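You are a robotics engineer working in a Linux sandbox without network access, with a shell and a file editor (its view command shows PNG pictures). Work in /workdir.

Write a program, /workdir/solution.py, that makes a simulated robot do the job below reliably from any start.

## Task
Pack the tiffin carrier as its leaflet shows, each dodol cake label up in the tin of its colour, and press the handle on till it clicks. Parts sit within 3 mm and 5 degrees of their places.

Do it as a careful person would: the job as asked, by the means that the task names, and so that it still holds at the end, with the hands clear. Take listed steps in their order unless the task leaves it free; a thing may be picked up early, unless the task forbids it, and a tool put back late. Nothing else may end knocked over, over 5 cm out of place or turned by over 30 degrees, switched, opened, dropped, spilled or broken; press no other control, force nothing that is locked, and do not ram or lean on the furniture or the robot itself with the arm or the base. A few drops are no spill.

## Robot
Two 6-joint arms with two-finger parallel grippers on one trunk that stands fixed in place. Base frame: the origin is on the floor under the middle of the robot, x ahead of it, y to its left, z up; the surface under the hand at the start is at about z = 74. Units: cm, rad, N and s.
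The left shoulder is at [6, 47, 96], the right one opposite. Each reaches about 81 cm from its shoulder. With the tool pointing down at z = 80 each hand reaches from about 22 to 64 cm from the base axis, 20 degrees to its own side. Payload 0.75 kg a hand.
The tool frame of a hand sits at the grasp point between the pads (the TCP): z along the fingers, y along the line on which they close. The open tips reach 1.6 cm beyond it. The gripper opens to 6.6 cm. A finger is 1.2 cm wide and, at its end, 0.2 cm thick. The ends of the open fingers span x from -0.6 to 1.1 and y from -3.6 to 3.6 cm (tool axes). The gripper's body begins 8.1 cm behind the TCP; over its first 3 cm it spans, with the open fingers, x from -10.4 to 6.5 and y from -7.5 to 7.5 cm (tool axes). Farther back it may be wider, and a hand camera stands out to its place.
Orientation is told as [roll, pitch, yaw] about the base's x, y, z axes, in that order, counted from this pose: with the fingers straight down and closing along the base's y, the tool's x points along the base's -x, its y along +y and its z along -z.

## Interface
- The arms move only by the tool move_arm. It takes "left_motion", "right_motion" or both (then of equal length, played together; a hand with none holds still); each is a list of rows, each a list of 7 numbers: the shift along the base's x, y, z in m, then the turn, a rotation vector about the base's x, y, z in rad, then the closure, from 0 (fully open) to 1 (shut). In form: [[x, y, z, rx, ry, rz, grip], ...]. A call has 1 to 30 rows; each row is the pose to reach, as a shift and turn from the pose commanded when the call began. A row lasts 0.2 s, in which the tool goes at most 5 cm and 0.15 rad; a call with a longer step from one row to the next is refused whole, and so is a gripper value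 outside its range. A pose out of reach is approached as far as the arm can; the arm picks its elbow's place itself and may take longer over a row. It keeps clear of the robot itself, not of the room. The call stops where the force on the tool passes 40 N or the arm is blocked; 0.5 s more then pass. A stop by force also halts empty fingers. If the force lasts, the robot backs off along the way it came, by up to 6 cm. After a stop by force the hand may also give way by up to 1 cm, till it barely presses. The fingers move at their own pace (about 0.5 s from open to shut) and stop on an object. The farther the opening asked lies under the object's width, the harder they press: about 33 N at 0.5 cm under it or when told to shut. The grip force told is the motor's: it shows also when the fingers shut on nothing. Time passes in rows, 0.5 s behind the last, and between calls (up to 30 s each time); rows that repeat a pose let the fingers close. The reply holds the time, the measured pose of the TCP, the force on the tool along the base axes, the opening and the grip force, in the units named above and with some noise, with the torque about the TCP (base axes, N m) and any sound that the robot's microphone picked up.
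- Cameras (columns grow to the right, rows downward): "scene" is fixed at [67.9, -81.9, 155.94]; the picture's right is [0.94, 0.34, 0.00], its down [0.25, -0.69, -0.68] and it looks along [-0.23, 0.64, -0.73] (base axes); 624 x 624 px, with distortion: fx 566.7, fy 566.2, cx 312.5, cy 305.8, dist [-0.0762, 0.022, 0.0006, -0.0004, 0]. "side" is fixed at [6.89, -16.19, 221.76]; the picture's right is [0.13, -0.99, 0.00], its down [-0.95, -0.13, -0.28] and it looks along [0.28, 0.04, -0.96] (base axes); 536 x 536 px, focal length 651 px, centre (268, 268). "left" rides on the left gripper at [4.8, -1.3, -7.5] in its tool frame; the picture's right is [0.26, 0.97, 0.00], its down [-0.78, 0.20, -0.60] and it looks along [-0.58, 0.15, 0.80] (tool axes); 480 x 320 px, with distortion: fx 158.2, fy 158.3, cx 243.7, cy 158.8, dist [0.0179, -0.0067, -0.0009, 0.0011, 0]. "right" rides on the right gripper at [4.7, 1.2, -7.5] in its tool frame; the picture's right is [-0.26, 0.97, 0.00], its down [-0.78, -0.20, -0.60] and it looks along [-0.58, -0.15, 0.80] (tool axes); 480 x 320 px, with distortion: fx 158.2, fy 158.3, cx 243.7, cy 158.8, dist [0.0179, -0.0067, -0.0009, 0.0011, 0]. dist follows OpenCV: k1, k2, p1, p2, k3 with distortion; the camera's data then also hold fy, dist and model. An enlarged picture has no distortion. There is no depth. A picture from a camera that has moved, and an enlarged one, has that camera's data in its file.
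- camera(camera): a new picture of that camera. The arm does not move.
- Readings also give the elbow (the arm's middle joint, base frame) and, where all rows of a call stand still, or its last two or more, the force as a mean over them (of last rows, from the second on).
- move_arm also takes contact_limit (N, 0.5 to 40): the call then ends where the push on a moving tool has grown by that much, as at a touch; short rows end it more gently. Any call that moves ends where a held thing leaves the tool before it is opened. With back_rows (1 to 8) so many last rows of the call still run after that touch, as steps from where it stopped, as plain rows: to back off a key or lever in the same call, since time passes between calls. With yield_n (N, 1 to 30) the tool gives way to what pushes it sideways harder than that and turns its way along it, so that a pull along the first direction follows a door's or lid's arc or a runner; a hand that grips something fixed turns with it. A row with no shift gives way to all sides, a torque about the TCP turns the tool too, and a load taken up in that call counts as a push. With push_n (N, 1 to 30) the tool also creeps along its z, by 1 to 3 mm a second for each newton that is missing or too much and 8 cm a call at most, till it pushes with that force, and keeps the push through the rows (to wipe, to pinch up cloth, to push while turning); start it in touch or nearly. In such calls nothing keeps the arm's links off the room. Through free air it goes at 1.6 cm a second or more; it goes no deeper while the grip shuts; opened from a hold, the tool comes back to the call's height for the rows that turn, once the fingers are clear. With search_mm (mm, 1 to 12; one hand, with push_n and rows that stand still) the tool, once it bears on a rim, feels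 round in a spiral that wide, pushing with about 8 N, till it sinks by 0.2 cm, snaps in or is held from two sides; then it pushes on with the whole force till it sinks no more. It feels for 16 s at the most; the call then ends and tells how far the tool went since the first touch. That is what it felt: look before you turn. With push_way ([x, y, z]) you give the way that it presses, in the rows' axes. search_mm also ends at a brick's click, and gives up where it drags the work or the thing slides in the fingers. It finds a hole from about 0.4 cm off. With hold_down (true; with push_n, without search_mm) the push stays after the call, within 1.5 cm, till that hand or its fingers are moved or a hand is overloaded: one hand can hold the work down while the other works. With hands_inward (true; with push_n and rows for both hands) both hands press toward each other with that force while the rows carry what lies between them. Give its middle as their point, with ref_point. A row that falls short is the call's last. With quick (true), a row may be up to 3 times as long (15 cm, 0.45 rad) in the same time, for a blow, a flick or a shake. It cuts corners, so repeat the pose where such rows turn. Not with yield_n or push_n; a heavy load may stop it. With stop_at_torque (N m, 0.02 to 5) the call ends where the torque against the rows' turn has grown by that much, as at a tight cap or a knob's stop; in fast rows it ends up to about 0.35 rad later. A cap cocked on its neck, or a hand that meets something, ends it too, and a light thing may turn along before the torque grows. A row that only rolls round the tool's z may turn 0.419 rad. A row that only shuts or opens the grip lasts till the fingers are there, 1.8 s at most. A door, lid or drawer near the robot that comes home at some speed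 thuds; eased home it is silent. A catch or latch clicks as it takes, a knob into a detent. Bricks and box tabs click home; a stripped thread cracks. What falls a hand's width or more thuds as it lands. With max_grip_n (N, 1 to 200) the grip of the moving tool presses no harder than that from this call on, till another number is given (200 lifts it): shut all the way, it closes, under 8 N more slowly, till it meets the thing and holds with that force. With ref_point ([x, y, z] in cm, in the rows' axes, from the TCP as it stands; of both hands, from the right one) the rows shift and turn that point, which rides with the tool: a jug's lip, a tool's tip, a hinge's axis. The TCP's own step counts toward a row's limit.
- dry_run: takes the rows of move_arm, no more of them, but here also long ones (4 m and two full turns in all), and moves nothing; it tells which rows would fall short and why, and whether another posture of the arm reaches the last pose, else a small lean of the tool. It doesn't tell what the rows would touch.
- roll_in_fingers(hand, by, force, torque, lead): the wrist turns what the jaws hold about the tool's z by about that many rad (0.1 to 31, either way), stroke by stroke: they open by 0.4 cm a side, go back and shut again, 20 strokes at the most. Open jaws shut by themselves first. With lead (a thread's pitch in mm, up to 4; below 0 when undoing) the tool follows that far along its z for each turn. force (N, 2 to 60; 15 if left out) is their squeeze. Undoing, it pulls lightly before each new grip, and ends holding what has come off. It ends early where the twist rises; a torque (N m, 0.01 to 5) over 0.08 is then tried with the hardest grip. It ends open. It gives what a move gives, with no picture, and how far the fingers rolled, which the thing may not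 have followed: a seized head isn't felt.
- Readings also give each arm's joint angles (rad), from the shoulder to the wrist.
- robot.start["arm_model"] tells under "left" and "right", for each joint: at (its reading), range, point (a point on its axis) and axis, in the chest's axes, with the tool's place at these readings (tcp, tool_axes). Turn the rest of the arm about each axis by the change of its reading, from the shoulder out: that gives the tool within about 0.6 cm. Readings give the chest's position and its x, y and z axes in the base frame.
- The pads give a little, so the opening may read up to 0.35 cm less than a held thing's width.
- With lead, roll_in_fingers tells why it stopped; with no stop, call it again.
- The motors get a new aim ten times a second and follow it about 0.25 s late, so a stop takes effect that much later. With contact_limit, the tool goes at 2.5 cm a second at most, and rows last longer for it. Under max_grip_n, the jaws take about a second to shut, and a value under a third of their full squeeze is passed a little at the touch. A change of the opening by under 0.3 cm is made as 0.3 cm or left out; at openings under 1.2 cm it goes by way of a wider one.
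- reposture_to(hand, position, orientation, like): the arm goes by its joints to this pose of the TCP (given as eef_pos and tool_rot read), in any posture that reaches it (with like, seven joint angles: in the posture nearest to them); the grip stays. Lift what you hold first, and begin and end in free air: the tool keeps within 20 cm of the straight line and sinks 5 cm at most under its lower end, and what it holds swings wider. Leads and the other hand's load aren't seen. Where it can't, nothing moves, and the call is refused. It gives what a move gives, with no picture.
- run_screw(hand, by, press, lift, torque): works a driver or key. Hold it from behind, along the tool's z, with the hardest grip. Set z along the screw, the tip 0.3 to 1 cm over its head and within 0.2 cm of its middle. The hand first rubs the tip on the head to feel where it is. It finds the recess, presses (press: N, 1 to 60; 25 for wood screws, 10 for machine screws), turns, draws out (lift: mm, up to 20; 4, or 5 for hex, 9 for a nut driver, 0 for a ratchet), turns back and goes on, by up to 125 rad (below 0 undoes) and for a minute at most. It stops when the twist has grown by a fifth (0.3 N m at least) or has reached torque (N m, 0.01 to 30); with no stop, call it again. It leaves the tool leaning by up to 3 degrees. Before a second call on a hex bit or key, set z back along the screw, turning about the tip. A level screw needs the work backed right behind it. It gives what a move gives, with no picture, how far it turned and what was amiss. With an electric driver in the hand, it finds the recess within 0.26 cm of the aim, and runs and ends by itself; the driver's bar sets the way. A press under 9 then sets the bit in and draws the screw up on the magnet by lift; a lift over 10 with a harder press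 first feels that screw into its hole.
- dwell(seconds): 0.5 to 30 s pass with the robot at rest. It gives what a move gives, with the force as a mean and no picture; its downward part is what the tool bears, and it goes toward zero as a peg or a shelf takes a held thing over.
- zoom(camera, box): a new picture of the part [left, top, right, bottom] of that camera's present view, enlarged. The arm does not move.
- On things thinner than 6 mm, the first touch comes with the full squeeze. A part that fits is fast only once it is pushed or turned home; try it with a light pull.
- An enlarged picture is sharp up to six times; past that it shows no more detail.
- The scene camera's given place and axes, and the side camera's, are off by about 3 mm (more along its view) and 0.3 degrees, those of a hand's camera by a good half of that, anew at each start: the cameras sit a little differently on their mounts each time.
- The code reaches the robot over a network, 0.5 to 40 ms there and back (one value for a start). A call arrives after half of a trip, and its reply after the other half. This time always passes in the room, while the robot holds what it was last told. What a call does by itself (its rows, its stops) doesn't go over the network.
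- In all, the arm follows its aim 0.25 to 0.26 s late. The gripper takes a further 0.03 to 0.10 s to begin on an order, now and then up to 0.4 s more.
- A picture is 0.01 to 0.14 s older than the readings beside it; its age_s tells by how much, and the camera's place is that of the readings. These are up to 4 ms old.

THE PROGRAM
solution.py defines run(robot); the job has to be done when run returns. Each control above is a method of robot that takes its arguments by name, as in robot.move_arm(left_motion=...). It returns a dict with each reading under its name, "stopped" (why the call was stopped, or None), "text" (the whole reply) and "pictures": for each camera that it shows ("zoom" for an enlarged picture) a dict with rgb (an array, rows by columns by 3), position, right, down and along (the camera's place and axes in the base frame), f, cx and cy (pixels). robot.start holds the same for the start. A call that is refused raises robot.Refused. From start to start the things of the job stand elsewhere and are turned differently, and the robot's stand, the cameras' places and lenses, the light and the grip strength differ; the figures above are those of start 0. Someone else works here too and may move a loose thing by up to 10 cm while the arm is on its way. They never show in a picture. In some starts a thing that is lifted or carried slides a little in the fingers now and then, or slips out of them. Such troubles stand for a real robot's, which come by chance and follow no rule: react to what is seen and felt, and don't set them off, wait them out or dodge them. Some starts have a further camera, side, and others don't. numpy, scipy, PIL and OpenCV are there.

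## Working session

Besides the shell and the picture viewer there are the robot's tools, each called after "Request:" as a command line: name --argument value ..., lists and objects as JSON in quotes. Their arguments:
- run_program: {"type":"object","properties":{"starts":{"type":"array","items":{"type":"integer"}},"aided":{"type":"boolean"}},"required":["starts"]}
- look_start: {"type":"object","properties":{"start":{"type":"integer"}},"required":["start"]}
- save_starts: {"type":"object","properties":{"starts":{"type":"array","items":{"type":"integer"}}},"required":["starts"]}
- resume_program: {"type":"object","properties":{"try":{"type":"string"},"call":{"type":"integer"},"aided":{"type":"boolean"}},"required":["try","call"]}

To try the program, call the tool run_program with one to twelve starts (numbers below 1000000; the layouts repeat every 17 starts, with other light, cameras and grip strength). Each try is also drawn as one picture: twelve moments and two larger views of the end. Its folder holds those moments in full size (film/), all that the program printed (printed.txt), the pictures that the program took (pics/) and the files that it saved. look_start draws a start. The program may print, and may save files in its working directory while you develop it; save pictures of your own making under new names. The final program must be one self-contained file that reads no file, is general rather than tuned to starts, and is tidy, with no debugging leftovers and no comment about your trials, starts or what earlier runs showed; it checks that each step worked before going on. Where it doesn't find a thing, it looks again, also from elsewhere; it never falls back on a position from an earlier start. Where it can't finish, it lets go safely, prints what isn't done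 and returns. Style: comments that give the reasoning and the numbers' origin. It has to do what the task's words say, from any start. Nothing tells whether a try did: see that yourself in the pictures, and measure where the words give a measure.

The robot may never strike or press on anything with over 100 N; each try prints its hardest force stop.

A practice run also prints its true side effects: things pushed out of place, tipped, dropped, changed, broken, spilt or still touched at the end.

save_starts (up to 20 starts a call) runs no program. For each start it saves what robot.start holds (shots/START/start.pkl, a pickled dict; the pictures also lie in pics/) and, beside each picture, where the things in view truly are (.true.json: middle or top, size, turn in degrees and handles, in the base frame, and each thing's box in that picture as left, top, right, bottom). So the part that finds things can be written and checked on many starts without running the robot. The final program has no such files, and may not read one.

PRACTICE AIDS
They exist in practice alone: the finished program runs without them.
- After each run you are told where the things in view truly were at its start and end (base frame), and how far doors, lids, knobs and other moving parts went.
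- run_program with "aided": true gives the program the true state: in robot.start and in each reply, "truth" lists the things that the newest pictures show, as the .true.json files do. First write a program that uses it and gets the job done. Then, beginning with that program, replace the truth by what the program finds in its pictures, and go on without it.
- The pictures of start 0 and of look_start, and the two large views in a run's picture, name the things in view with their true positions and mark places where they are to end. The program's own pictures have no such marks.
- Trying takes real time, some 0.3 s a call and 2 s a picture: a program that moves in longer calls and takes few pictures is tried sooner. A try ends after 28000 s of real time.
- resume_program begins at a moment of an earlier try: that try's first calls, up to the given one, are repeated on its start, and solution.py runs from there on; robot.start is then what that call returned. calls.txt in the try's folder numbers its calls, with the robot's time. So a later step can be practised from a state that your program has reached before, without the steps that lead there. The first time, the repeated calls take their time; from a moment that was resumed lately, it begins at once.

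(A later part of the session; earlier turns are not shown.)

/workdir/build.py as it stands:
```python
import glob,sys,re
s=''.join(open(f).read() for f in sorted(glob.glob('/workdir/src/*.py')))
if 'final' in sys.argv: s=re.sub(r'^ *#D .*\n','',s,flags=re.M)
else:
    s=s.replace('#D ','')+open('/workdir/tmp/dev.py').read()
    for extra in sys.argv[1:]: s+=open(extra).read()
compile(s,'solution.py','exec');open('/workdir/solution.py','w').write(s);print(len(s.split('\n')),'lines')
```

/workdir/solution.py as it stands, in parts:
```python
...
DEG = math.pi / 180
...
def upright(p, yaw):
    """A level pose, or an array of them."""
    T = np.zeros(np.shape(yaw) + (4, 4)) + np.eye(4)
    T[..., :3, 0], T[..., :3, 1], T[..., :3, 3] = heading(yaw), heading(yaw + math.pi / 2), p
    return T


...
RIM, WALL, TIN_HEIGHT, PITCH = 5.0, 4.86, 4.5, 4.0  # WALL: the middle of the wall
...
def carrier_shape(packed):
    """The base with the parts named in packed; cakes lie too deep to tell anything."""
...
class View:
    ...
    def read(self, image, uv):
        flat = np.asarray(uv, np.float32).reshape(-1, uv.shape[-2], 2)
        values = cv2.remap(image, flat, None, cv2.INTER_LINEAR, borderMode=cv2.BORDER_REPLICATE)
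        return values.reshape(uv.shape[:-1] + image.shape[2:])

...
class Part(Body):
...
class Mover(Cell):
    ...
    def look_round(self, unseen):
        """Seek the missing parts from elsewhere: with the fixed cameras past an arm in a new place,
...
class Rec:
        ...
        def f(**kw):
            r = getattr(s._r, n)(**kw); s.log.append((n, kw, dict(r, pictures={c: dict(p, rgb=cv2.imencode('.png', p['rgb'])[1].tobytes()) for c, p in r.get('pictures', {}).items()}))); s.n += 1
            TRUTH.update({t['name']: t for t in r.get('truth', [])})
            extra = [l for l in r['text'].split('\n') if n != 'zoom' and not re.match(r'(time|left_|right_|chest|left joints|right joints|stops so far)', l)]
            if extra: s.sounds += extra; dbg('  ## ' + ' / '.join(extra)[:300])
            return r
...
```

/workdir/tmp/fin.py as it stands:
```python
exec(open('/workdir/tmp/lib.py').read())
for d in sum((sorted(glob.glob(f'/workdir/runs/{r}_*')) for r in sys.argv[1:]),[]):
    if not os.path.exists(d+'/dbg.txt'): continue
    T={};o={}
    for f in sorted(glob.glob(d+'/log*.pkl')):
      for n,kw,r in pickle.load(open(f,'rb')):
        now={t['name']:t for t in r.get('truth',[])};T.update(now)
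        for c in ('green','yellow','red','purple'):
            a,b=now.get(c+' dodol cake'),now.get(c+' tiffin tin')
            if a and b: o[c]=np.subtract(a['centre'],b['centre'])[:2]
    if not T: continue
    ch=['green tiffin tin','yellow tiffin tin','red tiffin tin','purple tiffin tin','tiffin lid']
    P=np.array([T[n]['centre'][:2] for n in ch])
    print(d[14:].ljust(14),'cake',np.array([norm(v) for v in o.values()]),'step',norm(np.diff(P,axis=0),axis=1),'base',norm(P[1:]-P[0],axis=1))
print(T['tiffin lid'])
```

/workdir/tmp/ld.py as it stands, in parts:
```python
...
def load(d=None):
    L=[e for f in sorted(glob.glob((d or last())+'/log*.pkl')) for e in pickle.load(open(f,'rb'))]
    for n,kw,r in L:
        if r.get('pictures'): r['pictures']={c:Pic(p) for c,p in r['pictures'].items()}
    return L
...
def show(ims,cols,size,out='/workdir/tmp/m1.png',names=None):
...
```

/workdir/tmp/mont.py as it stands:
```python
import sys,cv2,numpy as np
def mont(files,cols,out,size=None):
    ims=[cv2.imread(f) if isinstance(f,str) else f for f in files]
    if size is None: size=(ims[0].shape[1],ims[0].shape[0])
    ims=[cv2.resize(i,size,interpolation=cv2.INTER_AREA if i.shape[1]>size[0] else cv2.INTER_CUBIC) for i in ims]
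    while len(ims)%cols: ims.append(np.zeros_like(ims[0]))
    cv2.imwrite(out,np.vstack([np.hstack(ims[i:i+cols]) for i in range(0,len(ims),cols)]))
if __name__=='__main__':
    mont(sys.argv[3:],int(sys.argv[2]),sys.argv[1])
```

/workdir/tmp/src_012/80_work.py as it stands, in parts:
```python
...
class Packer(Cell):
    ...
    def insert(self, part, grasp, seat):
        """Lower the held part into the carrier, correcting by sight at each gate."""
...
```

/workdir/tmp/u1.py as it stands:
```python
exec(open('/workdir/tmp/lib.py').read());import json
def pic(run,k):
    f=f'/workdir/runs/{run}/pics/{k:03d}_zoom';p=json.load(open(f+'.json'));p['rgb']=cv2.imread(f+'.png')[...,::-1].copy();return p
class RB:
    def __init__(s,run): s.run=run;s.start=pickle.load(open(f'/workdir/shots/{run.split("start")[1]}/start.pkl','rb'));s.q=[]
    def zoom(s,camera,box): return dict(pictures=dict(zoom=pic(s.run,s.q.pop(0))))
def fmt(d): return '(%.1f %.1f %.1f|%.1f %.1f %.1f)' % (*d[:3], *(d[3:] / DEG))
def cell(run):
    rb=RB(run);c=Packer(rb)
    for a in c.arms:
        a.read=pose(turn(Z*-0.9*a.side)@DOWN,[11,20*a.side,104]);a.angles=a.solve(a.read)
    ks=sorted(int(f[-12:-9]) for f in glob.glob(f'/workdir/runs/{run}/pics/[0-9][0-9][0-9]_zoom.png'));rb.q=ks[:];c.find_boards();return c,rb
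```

```bash
cd /workdir; python tmp/s.py 031 | grep -v untracked | cut -c1-200 | grep -v "NOTE reseat"; python tmp/fin.py 031 | head -8; grep -c "look round" runs/031*/dbg.txt; grep -h " boards \[" runs/031*/dbg.txt | cut -c1-60
```

```text
8004 | lid/r yc/r 
  49 T right arm stopped in row 1 (right hand): the held thing left the tool; the commanded pose is now the meas
   yc/r base/r GC:6<2> yt/l YT:8<1> 
  243 survey: boards=2 missing=['yellow cake']
  273 look round: boards=2 missing=[]
   YC:6<0> rt/l RT:6<1> 
  405 survey: boards=2 missing=['red cake']
  428 look round: boards=2 missing=[]
   RC:7<1> pt/l 
  495 T left arm stopped in row 6 (left hand): the held thing left the tool; the commanded pose is now the measu
   pt/l PT:5<0> PC:4<1> LID:3<1> HANDLE p12 p16 p20 p25*:2<0> n=723
9008 | handle/r base/r gc/r GC 
  :10<1> yt/l YT:8<1> yc/r YC:8<1> rt/l RT:7<0> RC:6<1> pt/l PT:6<0> pc/r PC:4<1> LID:3<1> HANDLE p12 p16 p20*:2<0> n=734
9009 | pc/r base/r GC:7<2> yt/l YT:8<1> YC:6<0> rt/l RT:7<1> RC:5<1> pt/l PT 
  400 T right hand's camera does not show the purple tin where it was
   pt/r PT:6<1> PC:6<1> LID 
  548 T right arm stopped in row 5 (right hand): the held thing left the tool; the commanded pose is now the mea
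   LID 
  :5<1> HANDLE 
  637 T right arm stopped in row 4 (right hand): the held thing left the tool; the commanded pose is now the mea
   HANDLE p12 p16*:2<0> n=699
9011 | lid/r 
  17 T right hand's camera does not show the lid where it was
   lid/r base/r GC 
  :7<1> yt/l 
  167 T left arm stopped in row 6 (left hand): the held thing left the tool; the commanded pose is now the measu
   yt/l YT:9<1> YC:6<1> rt/l 
  329 T left arm stopped in row 6 (left hand): the held thing left the tool; the commanded pose is now the measu
   rt/l RT:6<0> RC:5<1> pt/l PT:7<1> PC:4<2> LID:3<2> handle/r HANDLE 
  660 T right arm stopped in row 6 (right hand): the held thing left the tool; the commanded pose is now the mea
   HANDLE p12*:3<0> n=728
9012 | rc/r base/r pc/r gc/r GC 
  :6<1> pt/r yt/l yt/l YT:9<1> YC:6<1> rt/l rt/l RT:6<0> RC:5<2> PT:5<0> pc/r PC:4<1> LID:4<0> HANDLE p12*:3<0> n=711
9013 | yc/r handle/r pt/l 
   base/r gc/r GC:6<1> yt/l 
  228 survey: boards=2 missing=['yellow tin']
  236 look round: boards=2 missing=[]
   YT:8<1> YC:7<0> rt/l 
  379 survey: boards=2 missing=['red tin']
  387 look round: boards=2 missing=[]
   RT:7<1> RC:5<1> pt/l PT:5<0> pc/r PC:4<1> LID:3<1> HANDLE p12 p16*:3<0> n=747
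9015 | rc/r yc/r base/r GC 
  :7<1> yt/l YT:8<0> YC:6<1> rt/l RT:8<1> RC:5<1> pt/l PT:5<0> PC:4<1> LID:3<1> HANDLE p12 p16 p20*:2<0> n=620
9016 | yc/r handle/r base/r GC:6<1> yt/l YT 
  165 T right hand's camera does not show the yellow tin where it was
   yt/l YT:9<1> YC:7<0> rt/l RT:6<1> RC:7<1> pt/l PT:6<1> pc/l PC 
  :10<1> LID:3<2> HANDLE p12*:2<0> n=751
031_start8004  cake [0.2 0.  0.  0.1] step [0.   0.1  0.1  0.14] base [0.   0.1  0.   0.14]
031_start9008  cake [0.1 0.1 0.1 0.1] step [0.  0.1 0.  0.1] base [0.  0.1 0.1 0. ]
031_start9009  cake [0.14 0.   0.   0.  ] step [0.  0.1 0.1 0. ] base [0.   0.1  0.14 0.14]
031_start9011  cake [0.1  0.14 0.1  0.1 ] step [0.   0.14 0.   0.1 ] base [0.   0.14 0.14 0.22]
031_start9012  cake [0.14 0.1  0.1  0.14] step [0.14 0.14 0.1  0.  ] base [0.14 0.   0.1  0.1 ]
031_start9013  cake [0.1  0.   0.1  0.14] step [0.  0.  0.1 0.1] base [0.   0.   0.1  0.14]
031_start9015  cake [0.14 0.1  0.   0.1 ] step [0.1 0.  0.1 0.1] base [0.1 0.1 0.  0.1]
031_start9016  cake [0.1 0.  0.1 0.1] step [0.1 0.1 0.  0.1] base [0.1  0.14 0.14 0.22]
runs/031_start8004/dbg.txt:2
runs/031_start9008/dbg.txt:0
runs/031_start9009/dbg.txt:0
runs/031_start9011/dbg.txt:0
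runs/031_start9012/dbg.txt:0
runs/031_start9013/dbg.txt:2
runs/031_start9015/dbg.txt:0
runs/031_start9016/dbg.txt:0
  4 boards [[0.54, 0.59], [0.59, 0.54]]
  4 boards [[0.67, 0.64], [0.66, 0.64]]
  4 boards [[0.6, 0.58], [0.6, 0.61]]
  4 boards [[0.65, 0.67], [0.47, 0.47]]
  4 boards [[0.59, 0.59], [0.51, 0.62]]
  4 boards [[0.48, 0.59], [0.56, 0.58]]
  4 boards [[0.66, 0.67], [0.5, 0.58]]
  4 boards [[0.67, 0.7], [0.47, 0.59]]
```

```bash
cd /workdir; cat > tmp/u4.py <<'E'
exec(open('/workdir/tmp/u1.py').read())
run='029_start8004';c,rb=cell(run)
base=Part('base',upright(np.array([51.6,-25.1,74.8+TIN_HEIGHT]),-168*DEG));c.packed=('green cake','yellow tin');base.shape=carrier_shape(c.packed)
c.parts={'base':base}
for n,p in (('red cake',[48.4,-39.9,77.4]),('lid',[38,-30,75.4]),('purple cake',[34,-16.4,77.2]),('handle',[46,-12,75]),('red tin',[41,33,79]),('purple tin',[46,15,79])): c.parts[n]=Part(n,upright(np.array(p,float),0))
y=Part('yellow cake',upright(np.array([57.4,-38.9,77.4]),0));y.surveyed=True
c.travel=lambda *a:0;c.park=lambda *a:0;c.search_by_hand=lambda a:0
rb.q=[250,251,252,253,254,255]*4
print(c.missing);c.look_round([y]);print(c.missing,c.lenience,y.surveyed)
del c.parts['yellow cake'];rb.q=[250,251,252,253,254,255]*4
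c.look_round([]);print(c.missing,c.lenience,c.parts.get('yellow cake') and c.parts['yellow cake'].T[:3,3])
E
python tmp/u4.py; python build.py final; python tmp/tidy.py; python -c "import solution"; cp -r src tmp/src_032; grep -n "dbg\|#D\|truth\|open(" solution.py; awk 'length>120' solution.py | wc -l
```

```text
['yellow cake']
[] 0.05 False
['yellow cake'] 0.1 None
2460 lines
unused run
? 704 # Fixed draws from a normal distribution, to spread trial poses over a doubt.
? 934 def seek(view, body, doubt, reach, trials=60):
? 938 of many trial poses are fitted, and then poses close to the best of these.
? 942 poses, fits = [nudged(guess, d * doubt) for d in DRAWS[:trials]], []
? 950 poses, reach = [nudged(best[1], 0.4 * d * doubt) for d in DRAWS[:1 + trials // 2]], min(reach, 0.8)
? 2445 def run(robot):
0
```

Request:
run_program --starts '[120003,121004,122005,123006,124007,125008,126009,127010]' --aided false

```text
start 120003: the program ran to its end; ended at 1014 s after 595 calls; force stops 0; side effects: none; picture: runs/032_start120003/film.png
truly, at the start (base frame, cm): green tiffin tin middle [49.0, -6.4, 83.9], turned -102.0 degrees; green dodol cake middle [34.4, -56.9, 75.3], turned -117.0 degrees; yellow tiffin tin middle [58.6, 31.9, 77.0], turned 132.0 degrees; yellow dodol cake middle [34.8, -6.7, 75.3], turned -144.0 degrees; red tiffin tin middle [58.4, 15.0, 77.0], turned 107.0 degrees; red dodol cake middle [30.1, -36.4, 75.8], turned -3.0 degrees; purple tiffin tin middle [38.8, 7.4, 76.8], turned 2.0 degrees; purple dodol cake middle [50.2, -24.6, 76.1], turned -99.0 degrees; tiffin lid middle [45.3, -49.2, 76.0], turned -179.0 degrees; tiffin handle middle [35.4, -18.3, 75.0], turned -2.0 degrees; tiffin tin board middle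 [44.4, 22.4, 74.4], turned -91.0 degrees; tiffin cake board middle [46.5, -35.7, 74.4], turned -92.0 degrees
truly, at the end (base frame, cm): green tiffin tin middle [43.5, -29.9, 84.7], turned -170.0 degrees; green dodol cake middle [43.5, -29.8, 76.5], turned -123.0 degrees; yellow tiffin tin middle [43.5, -30.0, 81.0], turned -170.0 degrees; yellow dodol cake middle [43.4, -30.0, 80.5], turned 134.0 degrees; red tiffin tin middle [43.4, -30.0, 85.0], turned 10.0 degrees; red dodol cake middle [43.4, -30.0, 84.5], turned -111.0 degrees; purple tiffin tin middle [43.4, -30.0, 89.0], turned 11.0 degrees; purple dodol cake middle [43.4, -30.0, 88.5], turned -103.0 degrees; tiffin lid middle [43.4, -30.0, 92.0], turned -151.0 degrees; tiffin handle middle [43.5, -29.9, 95.9], turned 10.0 degrees
Packed the green cake.
Packed the yellow tin.
Packed the yellow cake.
Packed the red tin.
Packed the red cake.
Packed the purple tin.
Packed the purple cake.
Packed the lid.
Packed the handle.

start 121004: the program ran to its end; ended at 1140 s after 677 calls; force stops 0; side effects: none; picture: runs/032_start121004/film.png
truly, at the start (base frame, cm): green tiffin tin middle [45.3, -5.1, 83.9], turned -103.0 degrees; green dodol cake middle [28.3, -37.8, 76.0], turned -89.0 degrees; yellow tiffin tin middle [67.4, 26.2, 76.2], turned -18.0 degrees; yellow dodol cake middle [57.4, -0.9, 75.3], turned 104.0 degrees; red tiffin tin middle [32.7, 31.7, 77.0], turned -14.0 degrees; red dodol cake middle [30.4, -4.2, 75.3], turned -177.0 degrees; purple tiffin tin middle [39.2, 16.2, 77.0], turned 150.0 degrees; purple dodol cake middle [31.1, -51.9, 75.9], turned 38.0 degrees; tiffin lid middle [43.5, -44.7, 76.2], turned -89.0 degrees; tiffin handle middle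 [50.8, -26.0, 75.8], turned 88.0 degrees; tiffin tin board middle [43.6, 23.3, 74.4], turned -89.0 degrees; tiffin cake board middle [43.7, -38.0, 74.4], turned -88.0 degrees; tiffin leaflet middle [76.0, -9.0, 87.3], turned -93.0 degrees
truly, at the end (base frame, cm): green tiffin tin middle [48.6, -32.5, 84.7], turned -171.0 degrees; green dodol cake middle [48.6, -32.5, 76.5], turned -84.0 degrees; yellow tiffin tin middle [48.6, -32.5, 81.0], turned -172.0 degrees; yellow dodol cake middle [48.6, -32.5, 80.5], turned 28.0 degrees; red tiffin tin middle [48.5, -32.6, 85.0], turned -171.0 degrees; red dodol cake middle [48.5, -32.6, 84.5], turned 103.0 degrees; purple tiffin tin middle [48.5, -32.6, 89.0], turned -171.0 degrees; purple dodol cake middle [48.5, -32.6, 88.5], turned -4.0 degrees; tiffin lid middle [48.5, -32.6, 92.0], turned 26.0 degrees; tiffin handle middle [48.6, -32.5, 95.9], turned -172.0 degrees; tiffin tin board middle [43.6, 23.3, 74.4], turned -89.0 degrees
Packed the green cake.
Packed the yellow tin.
Packed the yellow cake.
Packed the red tin.
Packed the red cake.
Packed the purple tin.
Packed the purple cake.
Packed the lid.
Packed the handle.

start 122005: the program ran to its end; ended at 1170 s after 707 calls; force stops 0; side effects: none; picture: runs/032_start122005/film.png
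truly, at the start (base frame, cm): green tiffin tin middle [48.9, 3.6, 83.9], turned -96.0 degrees; green dodol cake middle [72.8, -24.6, 75.3], turned 87.0 degrees; yellow tiffin tin middle [60.8, 37.9, 77.0], turned -34.0 degrees; yellow dodol cake middle [50.1, -16.7, 76.1], turned -43.0 degrees; red tiffin tin middle [40.7, 40.2, 77.0], turned -86.0 degrees; red dodol cake middle [38.0, -25.7, 76.1], turned -95.0 degrees; purple tiffin tin middle [39.1, 19.4, 77.0], turned -153.0 degrees; purple dodol cake middle [32.8, -4.6, 75.3], turned 126.0 degrees; tiffin lid middle [40.8, -41.1, 76.0], turned 104.0 degrees; tiffin handle middle [63.1, -6.2, 75.0], turned 31.0 degrees; tiffin tin board middle [47.0, 30.7, 74.4], turned -96.0 degrees; tiffin cake board middle [45.9, -27.6, 74.4], turned -93.0 degrees
truly, at the end (base frame, cm): green tiffin tin middle [52.8, -30.9, 84.7], turned -134.0 degrees; green dodol cake middle [52.9, -30.9, 76.5], turned 47.0 degrees; yellow tiffin tin middle [52.8, -30.8, 81.0], turned 46.0 degrees; yellow dodol cake middle [52.8, -30.8, 80.5], turned -64.0 degrees; red tiffin tin middle [52.8, -30.8, 85.0], turned 46.0 degrees; red dodol cake middle [52.8, -30.8, 84.5], turned -108.0 degrees; purple tiffin tin middle [52.8, -30.8, 89.0], turned -134.0 degrees; purple dodol cake middle [52.7, -30.8, 88.5], turned 88.0 degrees; tiffin lid middle [52.7, -30.7, 92.0], turned 113.0 degrees; tiffin handle middle [52.8, -30.9, 95.9], turned 46.0 degrees
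Setback: the right arm stopped in row 7 (right hand): the held thing left the tool; the commanded pose is now the measured one.
Setback: the right arm stopped in row 5 (right hand): the held thing left the tool; the commanded pose is now the measured one.
Packed the green cake.
Setback: the left arm stopped in row 6 (left hand): the held thing left the tool; the commanded pose is now the measured one.
Packed the yellow tin.
Packed the yellow cake.
Packed the red tin.
Packed the red cake.
Packed the purple tin.
Packed the purple cake.
Packed the lid.
Packed the handle.

start 123006: the program ran to its end; ended at 1039 s after 636 calls; force stops 0; side effects: none; picture: runs/032_start123006/film.png
truly, at the start (base frame, cm): green tiffin tin middle [47.2, 0.2, 83.9], turned -82.0 degrees; green dodol cake middle [37.9, -38.0, 76.1], turned -122.0 degrees; yellow tiffin tin middle [46.2, 39.3, 77.0], turned 112.0 degrees; yellow dodol cake middle [29.5, -8.4, 75.3], turned -10.0 degrees; red tiffin tin middle [28.3, 28.6, 77.0], turned -101.0 degrees; red dodol cake middle [41.3, -46.7, 76.1], turned -57.0 degrees; purple tiffin tin middle [53.4, 20.7, 77.0], turned 26.0 degrees; purple dodol cake middle [45.5, -23.3, 76.1], turned 7.0 degrees; tiffin lid middle [59.1, -37.3, 76.0], turned -31.0 degrees; tiffin handle middle [55.6, -23.5, 75.7], turned -24.0 degrees; tiffin tin board middle [39.7, 29.0, 74.4], turned -87.0 degrees; tiffin cake board middle [42.2, -34.4, 74.4], turned -84.0 degrees
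truly, at the end (base frame, cm): green tiffin tin middle [42.3, -15.3, 83.9], turned -130.0 degrees; green dodol cake middle [42.4, -15.3, 75.7], turned -125.0 degrees; yellow tiffin tin middle [42.3, -15.4, 80.2], turned 49.0 degrees; yellow dodol cake middle [42.3, -15.4, 79.7], turned -56.0 degrees; red tiffin tin middle [42.3, -15.4, 84.2], turned -131.0 degrees; red dodol cake middle [42.4, -15.3, 83.7], turned -35.0 degrees; purple tiffin tin middle [42.3, -15.3, 88.2], turned 50.0 degrees; purple dodol cake middle [42.3, -15.2, 87.7], turned 49.0 degrees; tiffin lid middle [42.3, -15.2, 91.2], turned 57.0 degrees; tiffin handle middle [42.3, -15.3, 95.1], turned -130.0 degrees; tiffin tin board middle [39.7, 29.0, 74.4], turned -87.0 degrees
Setback: the right arm stopped in row 10 (right hand): the held thing left the tool; the commanded pose is now the measured one.
Packed the green cake.
Packed the yellow tin.
Packed the yellow cake.
Packed the red tin.
Packed the red cake.
Packed the purple tin.
Packed the purple cake.
Setback: the right arm stopped in row 4 (right hand): the held thing left the tool; the commanded pose is now the measured one.
Packed the lid.
Packed the handle.

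start 124007: the program ran to its end; ended at 1020 s after 599 calls; force stops 0; side effects: none; picture: runs/032_start124007/film.png
truly, at the start (base frame, cm): green tiffin tin middle [49.5, -7.0, 83.9], turned -90.0 degrees; green dodol cake middle [60.3, -44.4, 76.1], turned -128.0 degrees; yellow tiffin tin middle [64.5, 27.5, 77.0], turned 157.0 degrees; yellow dodol cake middle [35.8, -3.4, 75.3], turned -112.0 degrees; red tiffin tin middle [44.8, 26.9, 77.0], turned 11.0 degrees; red dodol cake middle [37.8, -36.0, 76.1], turned -74.0 degrees; purple tiffin tin middle [44.2, 13.3, 77.0], turned -9.0 degrees; purple dodol cake middle [49.8, -25.0, 76.1], turned -105.0 degrees; tiffin lid middle [34.3, -16.0, 75.4], turned -93.0 degrees; tiffin handle middle [61.9, -7.2, 75.0], turned 51.0 degrees; tiffin tin board middle [49.2, 21.9, 74.4], turned -99.0 degrees; tiffin cake board middle [48.8, -36.1, 74.4], turned -90.0 degrees
truly, at the end (base frame, cm): green tiffin tin middle [50.4, -31.4, 84.7], turned -169.0 degrees; green dodol cake middle [50.5, -31.5, 76.5], turned -154.0 degrees; yellow tiffin tin middle [50.5, -31.4, 81.0], turned 11.0 degrees; yellow dodol cake middle [50.5, -31.3, 80.5], turned 164.0 degrees; red tiffin tin middle [50.5, -31.5, 85.0], turned -169.0 degrees; purple tiffin tin middle [50.5, -31.4, 89.0], turned 10.0 degrees; purple dodol cake middle [50.5, -31.4, 88.5], turned -98.0 degrees; tiffin lid middle [50.4, -31.4, 92.0], turned -115.0 degrees; tiffin handle middle [50.4, -31.4, 95.9], turned 11.0 degrees
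Packed the green cake.
Packed the yellow tin.
Packed the yellow cake.
Packed the red tin.
Packed the red cake.
Packed the purple tin.
Packed the purple cake.
Packed the lid.
Packed the handle.

start 125008: the program ran to its end; ended at 1151 s after 710 calls; force stops 0; side effects: none; picture: runs/032_start125008/film.png
truly, at the start (base frame, cm): green tiffin tin middle [44.5, -7.0, 83.9], turned -90.0 degrees; green dodol cake middle [48.6, -28.8, 76.1], turned -107.0 degrees; yellow tiffin tin middle [54.1, 33.6, 77.0], turned -16.0 degrees; yellow dodol cake middle [32.6, -35.5, 76.1], turned 131.0 degrees; red tiffin tin middle [35.0, 32.0, 77.0], turned -86.0 degrees; red dodol cake middle [57.6, -12.8, 75.3], turned -10.0 degrees; purple tiffin tin middle [33.1, 12.1, 77.0], turned -43.0 degrees; purple dodol cake middle [31.4, -14.3, 75.3], turned 148.0 degrees; tiffin lid middle [46.2, -45.4, 76.2], turned 74.0 degrees; tiffin handle middle [60.2, -43.8, 75.4], turned 110.0 degrees; tiffin tin board middle [42.8, 23.3, 74.4], turned -92.0 degrees; tiffin cake board middle [44.8, -38.5, 74.4], turned -96.0 degrees
truly, at the end (base frame, cm): green tiffin tin middle [46.9, -19.5, 83.9], turned -140.0 degrees; green dodol cake middle [47.0, -19.5, 75.7], turned -136.0 degrees; yellow tiffin tin middle [46.9, -19.4, 80.2], turned -140.0 degrees; yellow dodol cake middle [46.9, -19.4, 79.7], turned 116.0 degrees; red tiffin tin middle [46.9, -19.5, 84.2], turned 39.0 degrees; red dodol cake middle [46.9, -19.6, 83.7], turned -48.0 degrees; purple tiffin tin middle [46.9, -19.5, 88.2], turned 40.0 degrees; purple dodol cake middle [46.9, -19.4, 87.7], turned 135.0 degrees; tiffin lid middle [46.8, -19.5, 91.2], turned 104.0 degrees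; tiffin handle middle [46.9, -19.5, 95.1], turned -139.0 degrees; tiffin tin board middle [42.8, 23.3, 74.4], turned -92.0 degrees
Packed the green cake.
Packed the yellow tin.
Packed the yellow cake.
Packed the red tin.
Packed the red cake.
Packed the purple tin.
Packed the purple cake.
Packed the lid.
Setback: the right hand's camera does not show the handle where it was.
Setback: the left hand's camera does not show the handle where it was.
Packed the handle.

start 126009: the program ran to its end; ended at 1072 s after 671 calls; force stops 0; side effects: none; picture: runs/032_start126009/film.png
truly, at the start (base frame, cm): green tiffin tin middle [45.5, -2.3, 83.9], turned -103.0 degrees; green dodol cake middle [32.5, -51.9, 75.3], turned 149.0 degrees; yellow tiffin tin middle [47.2, 37.1, 77.0], turned 142.0 degrees; yellow dodol cake middle [57.3, -5.7, 75.3], turned -174.0 degrees; red tiffin tin middle [32.3, 31.9, 77.0], turned -90.0 degrees; red dodol cake middle [36.4, -23.2, 76.1], turned 24.0 degrees; purple tiffin tin middle [38.1, 15.5, 77.0], turned 58.0 degrees; purple dodol cake middle [45.5, -28.1, 76.1], turned 17.0 degrees; tiffin lid middle [40.3, -38.1, 76.2], turned -99.0 degrees; tiffin handle middle [56.0, -36.5, 75.7], turned -80.0 degrees; tiffin tin board middle [41.5, 26.4, 74.4], turned -90.0 degrees; tiffin cake board middle [41.5, -33.7, 74.4], turned -99.0 degrees; tiffin leaflet middle [75.4, -2.5, 87.3], turned -101.0 degrees
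truly, at the end (base frame, cm): green tiffin tin middle [42.5, -14.8, 83.9], turned -160.0 degrees; green dodol cake middle [42.5, -14.9, 75.7], turned 150.0 degrees; yellow tiffin tin middle [42.5, -14.7, 80.2], turned 19.0 degrees; yellow dodol cake middle [42.5, -14.8, 79.7], turned -179.0 degrees; red tiffin tin middle [42.5, -14.7, 84.2], turned -160.0 degrees; red dodol cake middle [42.6, -14.7, 83.7], turned -78.0 degrees; purple tiffin tin middle [42.5, -14.7, 88.2], turned 20.0 degrees; purple dodol cake middle [42.6, -14.7, 87.7], turned -4.0 degrees; tiffin lid middle [42.5, -14.8, 91.2], turned -72.0 degrees; tiffin handle middle [42.5, -14.8, 95.1], turned -160.0 degrees; tiffin tin board middle [41.5, 26.4, 74.4], turned -90.0 degrees
Packed the green cake.
Packed the yellow tin.
Packed the yellow cake.
Packed the red tin.
Packed the red cake.
Packed the purple tin.
Packed the purple cake.
Packed the lid.
Packed the handle.

start 127010: the program ran to its end; ended at 1196 s after 712 calls; force stops 0; side effects: none; picture: runs/032_start127010/film.png
truly, at the start (base frame, cm): green tiffin tin middle [52.1, 2.9, 83.9], turned -106.0 degrees; green dodol cake middle [37.3, -41.7, 75.7], turned 145.0 degrees; yellow tiffin tin middle [60.5, 41.7, 77.0], turned -44.0 degrees; yellow dodol cake middle [34.9, -6.5, 75.3], turned -146.0 degrees; red tiffin tin middle [41.9, 45.3, 76.8], turned -179.0 degrees; red dodol cake middle [35.5, -31.6, 76.1], turned -28.0 degrees; purple tiffin tin middle [35.7, 4.9, 76.2], turned -179.0 degrees; purple dodol cake middle [63.1, -34.7, 76.0], turned -76.0 degrees; tiffin lid middle [50.9, -39.1, 76.2], turned 88.0 degrees; tiffin handle middle [60.2, -22.1, 75.8], turned -31.0 degrees;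 tiffin tin board middle [48.2, 30.2, 74.4], turned -91.0 degrees; tiffin cake board middle [47.9, -27.3, 74.4], turned -92.0 degrees
truly, at the end (base frame, cm): green tiffin tin middle [49.6, -22.8, 84.7], turned -141.0 degrees; green dodol cake middle [49.6, -22.9, 76.5], turned -166.0 degrees; yellow tiffin tin middle [49.6, -22.9, 81.0], turned -142.0 degrees; yellow dodol cake middle [49.7, -22.9, 80.5], turned 97.0 degrees; red tiffin tin middle [49.6, -23.0, 85.0], turned 39.0 degrees; red dodol cake middle [49.7, -22.9, 84.5], turned -17.0 degrees; purple tiffin tin middle [49.6, -22.9, 89.0], turned -140.0 degrees; purple dodol cake middle [49.7, -23.0, 88.5], turned -52.0 degrees; tiffin lid middle [49.5, -22.8, 92.0], turned 111.0 degrees; tiffin handle middle [49.6, -22.8, 95.9], turned 40.0 degrees
Packed the green cake.
Packed the yellow tin.
Setback: the right arm stopped in row 6 (right hand): the held thing left the tool; the commanded pose is now the measured one.
Packed the yellow cake.
Packed the red tin.
Packed the red cake.
Packed the purple tin.
Packed the purple cake.
Packed the lid.
Packed the handle.
```

```bash
cd /workdir; cmp solution.py runs/032_start120003/solution.py && echo "same as run 032"; ls runs | tail -10
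python - <<'E'
import sys,json,glob,os;sys.path.insert(0,'tmp')
from ld import *
r='runs/032_start124007/'
fs=sorted(glob.glob(r+'pics/*_zoom.png'),key=lambda f:int(os.path.basename(f).split('_')[0]))
kind=['S' if json.load(open(f[:-3]+'json'))['position'][2]>190 else 'c' if json.load(open(f[:-3]+'json'))['position'][2]>125 else 'h' for f in fs]
# the last pair of hand pictures before each survey shows the part just released
ends=[i for i in range(2,len(fs)) if kind[i]!='h' and kind[i-1]=='h']
pick=[fs[i-1] for i in ends][-12:]
show([cv2.imread(f)[...,::-1] for f in pick],4,(320,215),names=[os.path.basename(f)[:3] for f in pick])
E
```

```text
same as run 032
031_start9015
031_start9016
032_start120003
032_start121004
032_start122005
032_start123006
032_start124007
032_start125008
032_start126009
032_start127010
```

View /workdir/tmp/m1.png

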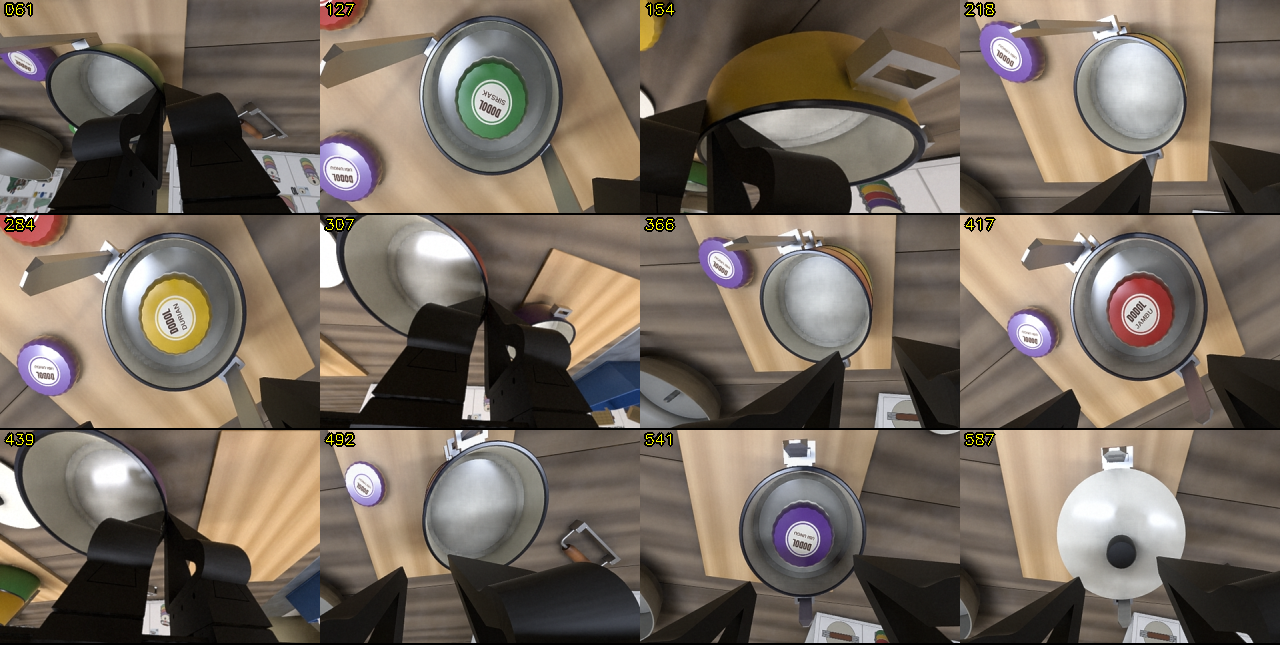

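```bash
cd /workdir && wc -l solution.py && md5sum solution.py && ls runs | tail -5 && ls -la solution.py && python -c "import ast;ast.parse(open('solution.py').read());print('ok')" && grep -nE "open\(|truth|pickle|imwrite" solution.py | head
```

```text
2459 solution.py
04129fb2fdd14b5715cc128e74496810  solution.py
032_start123006
032_start124007
032_start125008
032_start126009
032_start127010
-rw-r--r-- 1 agent agent 125889 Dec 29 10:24 solution.py
ok
```

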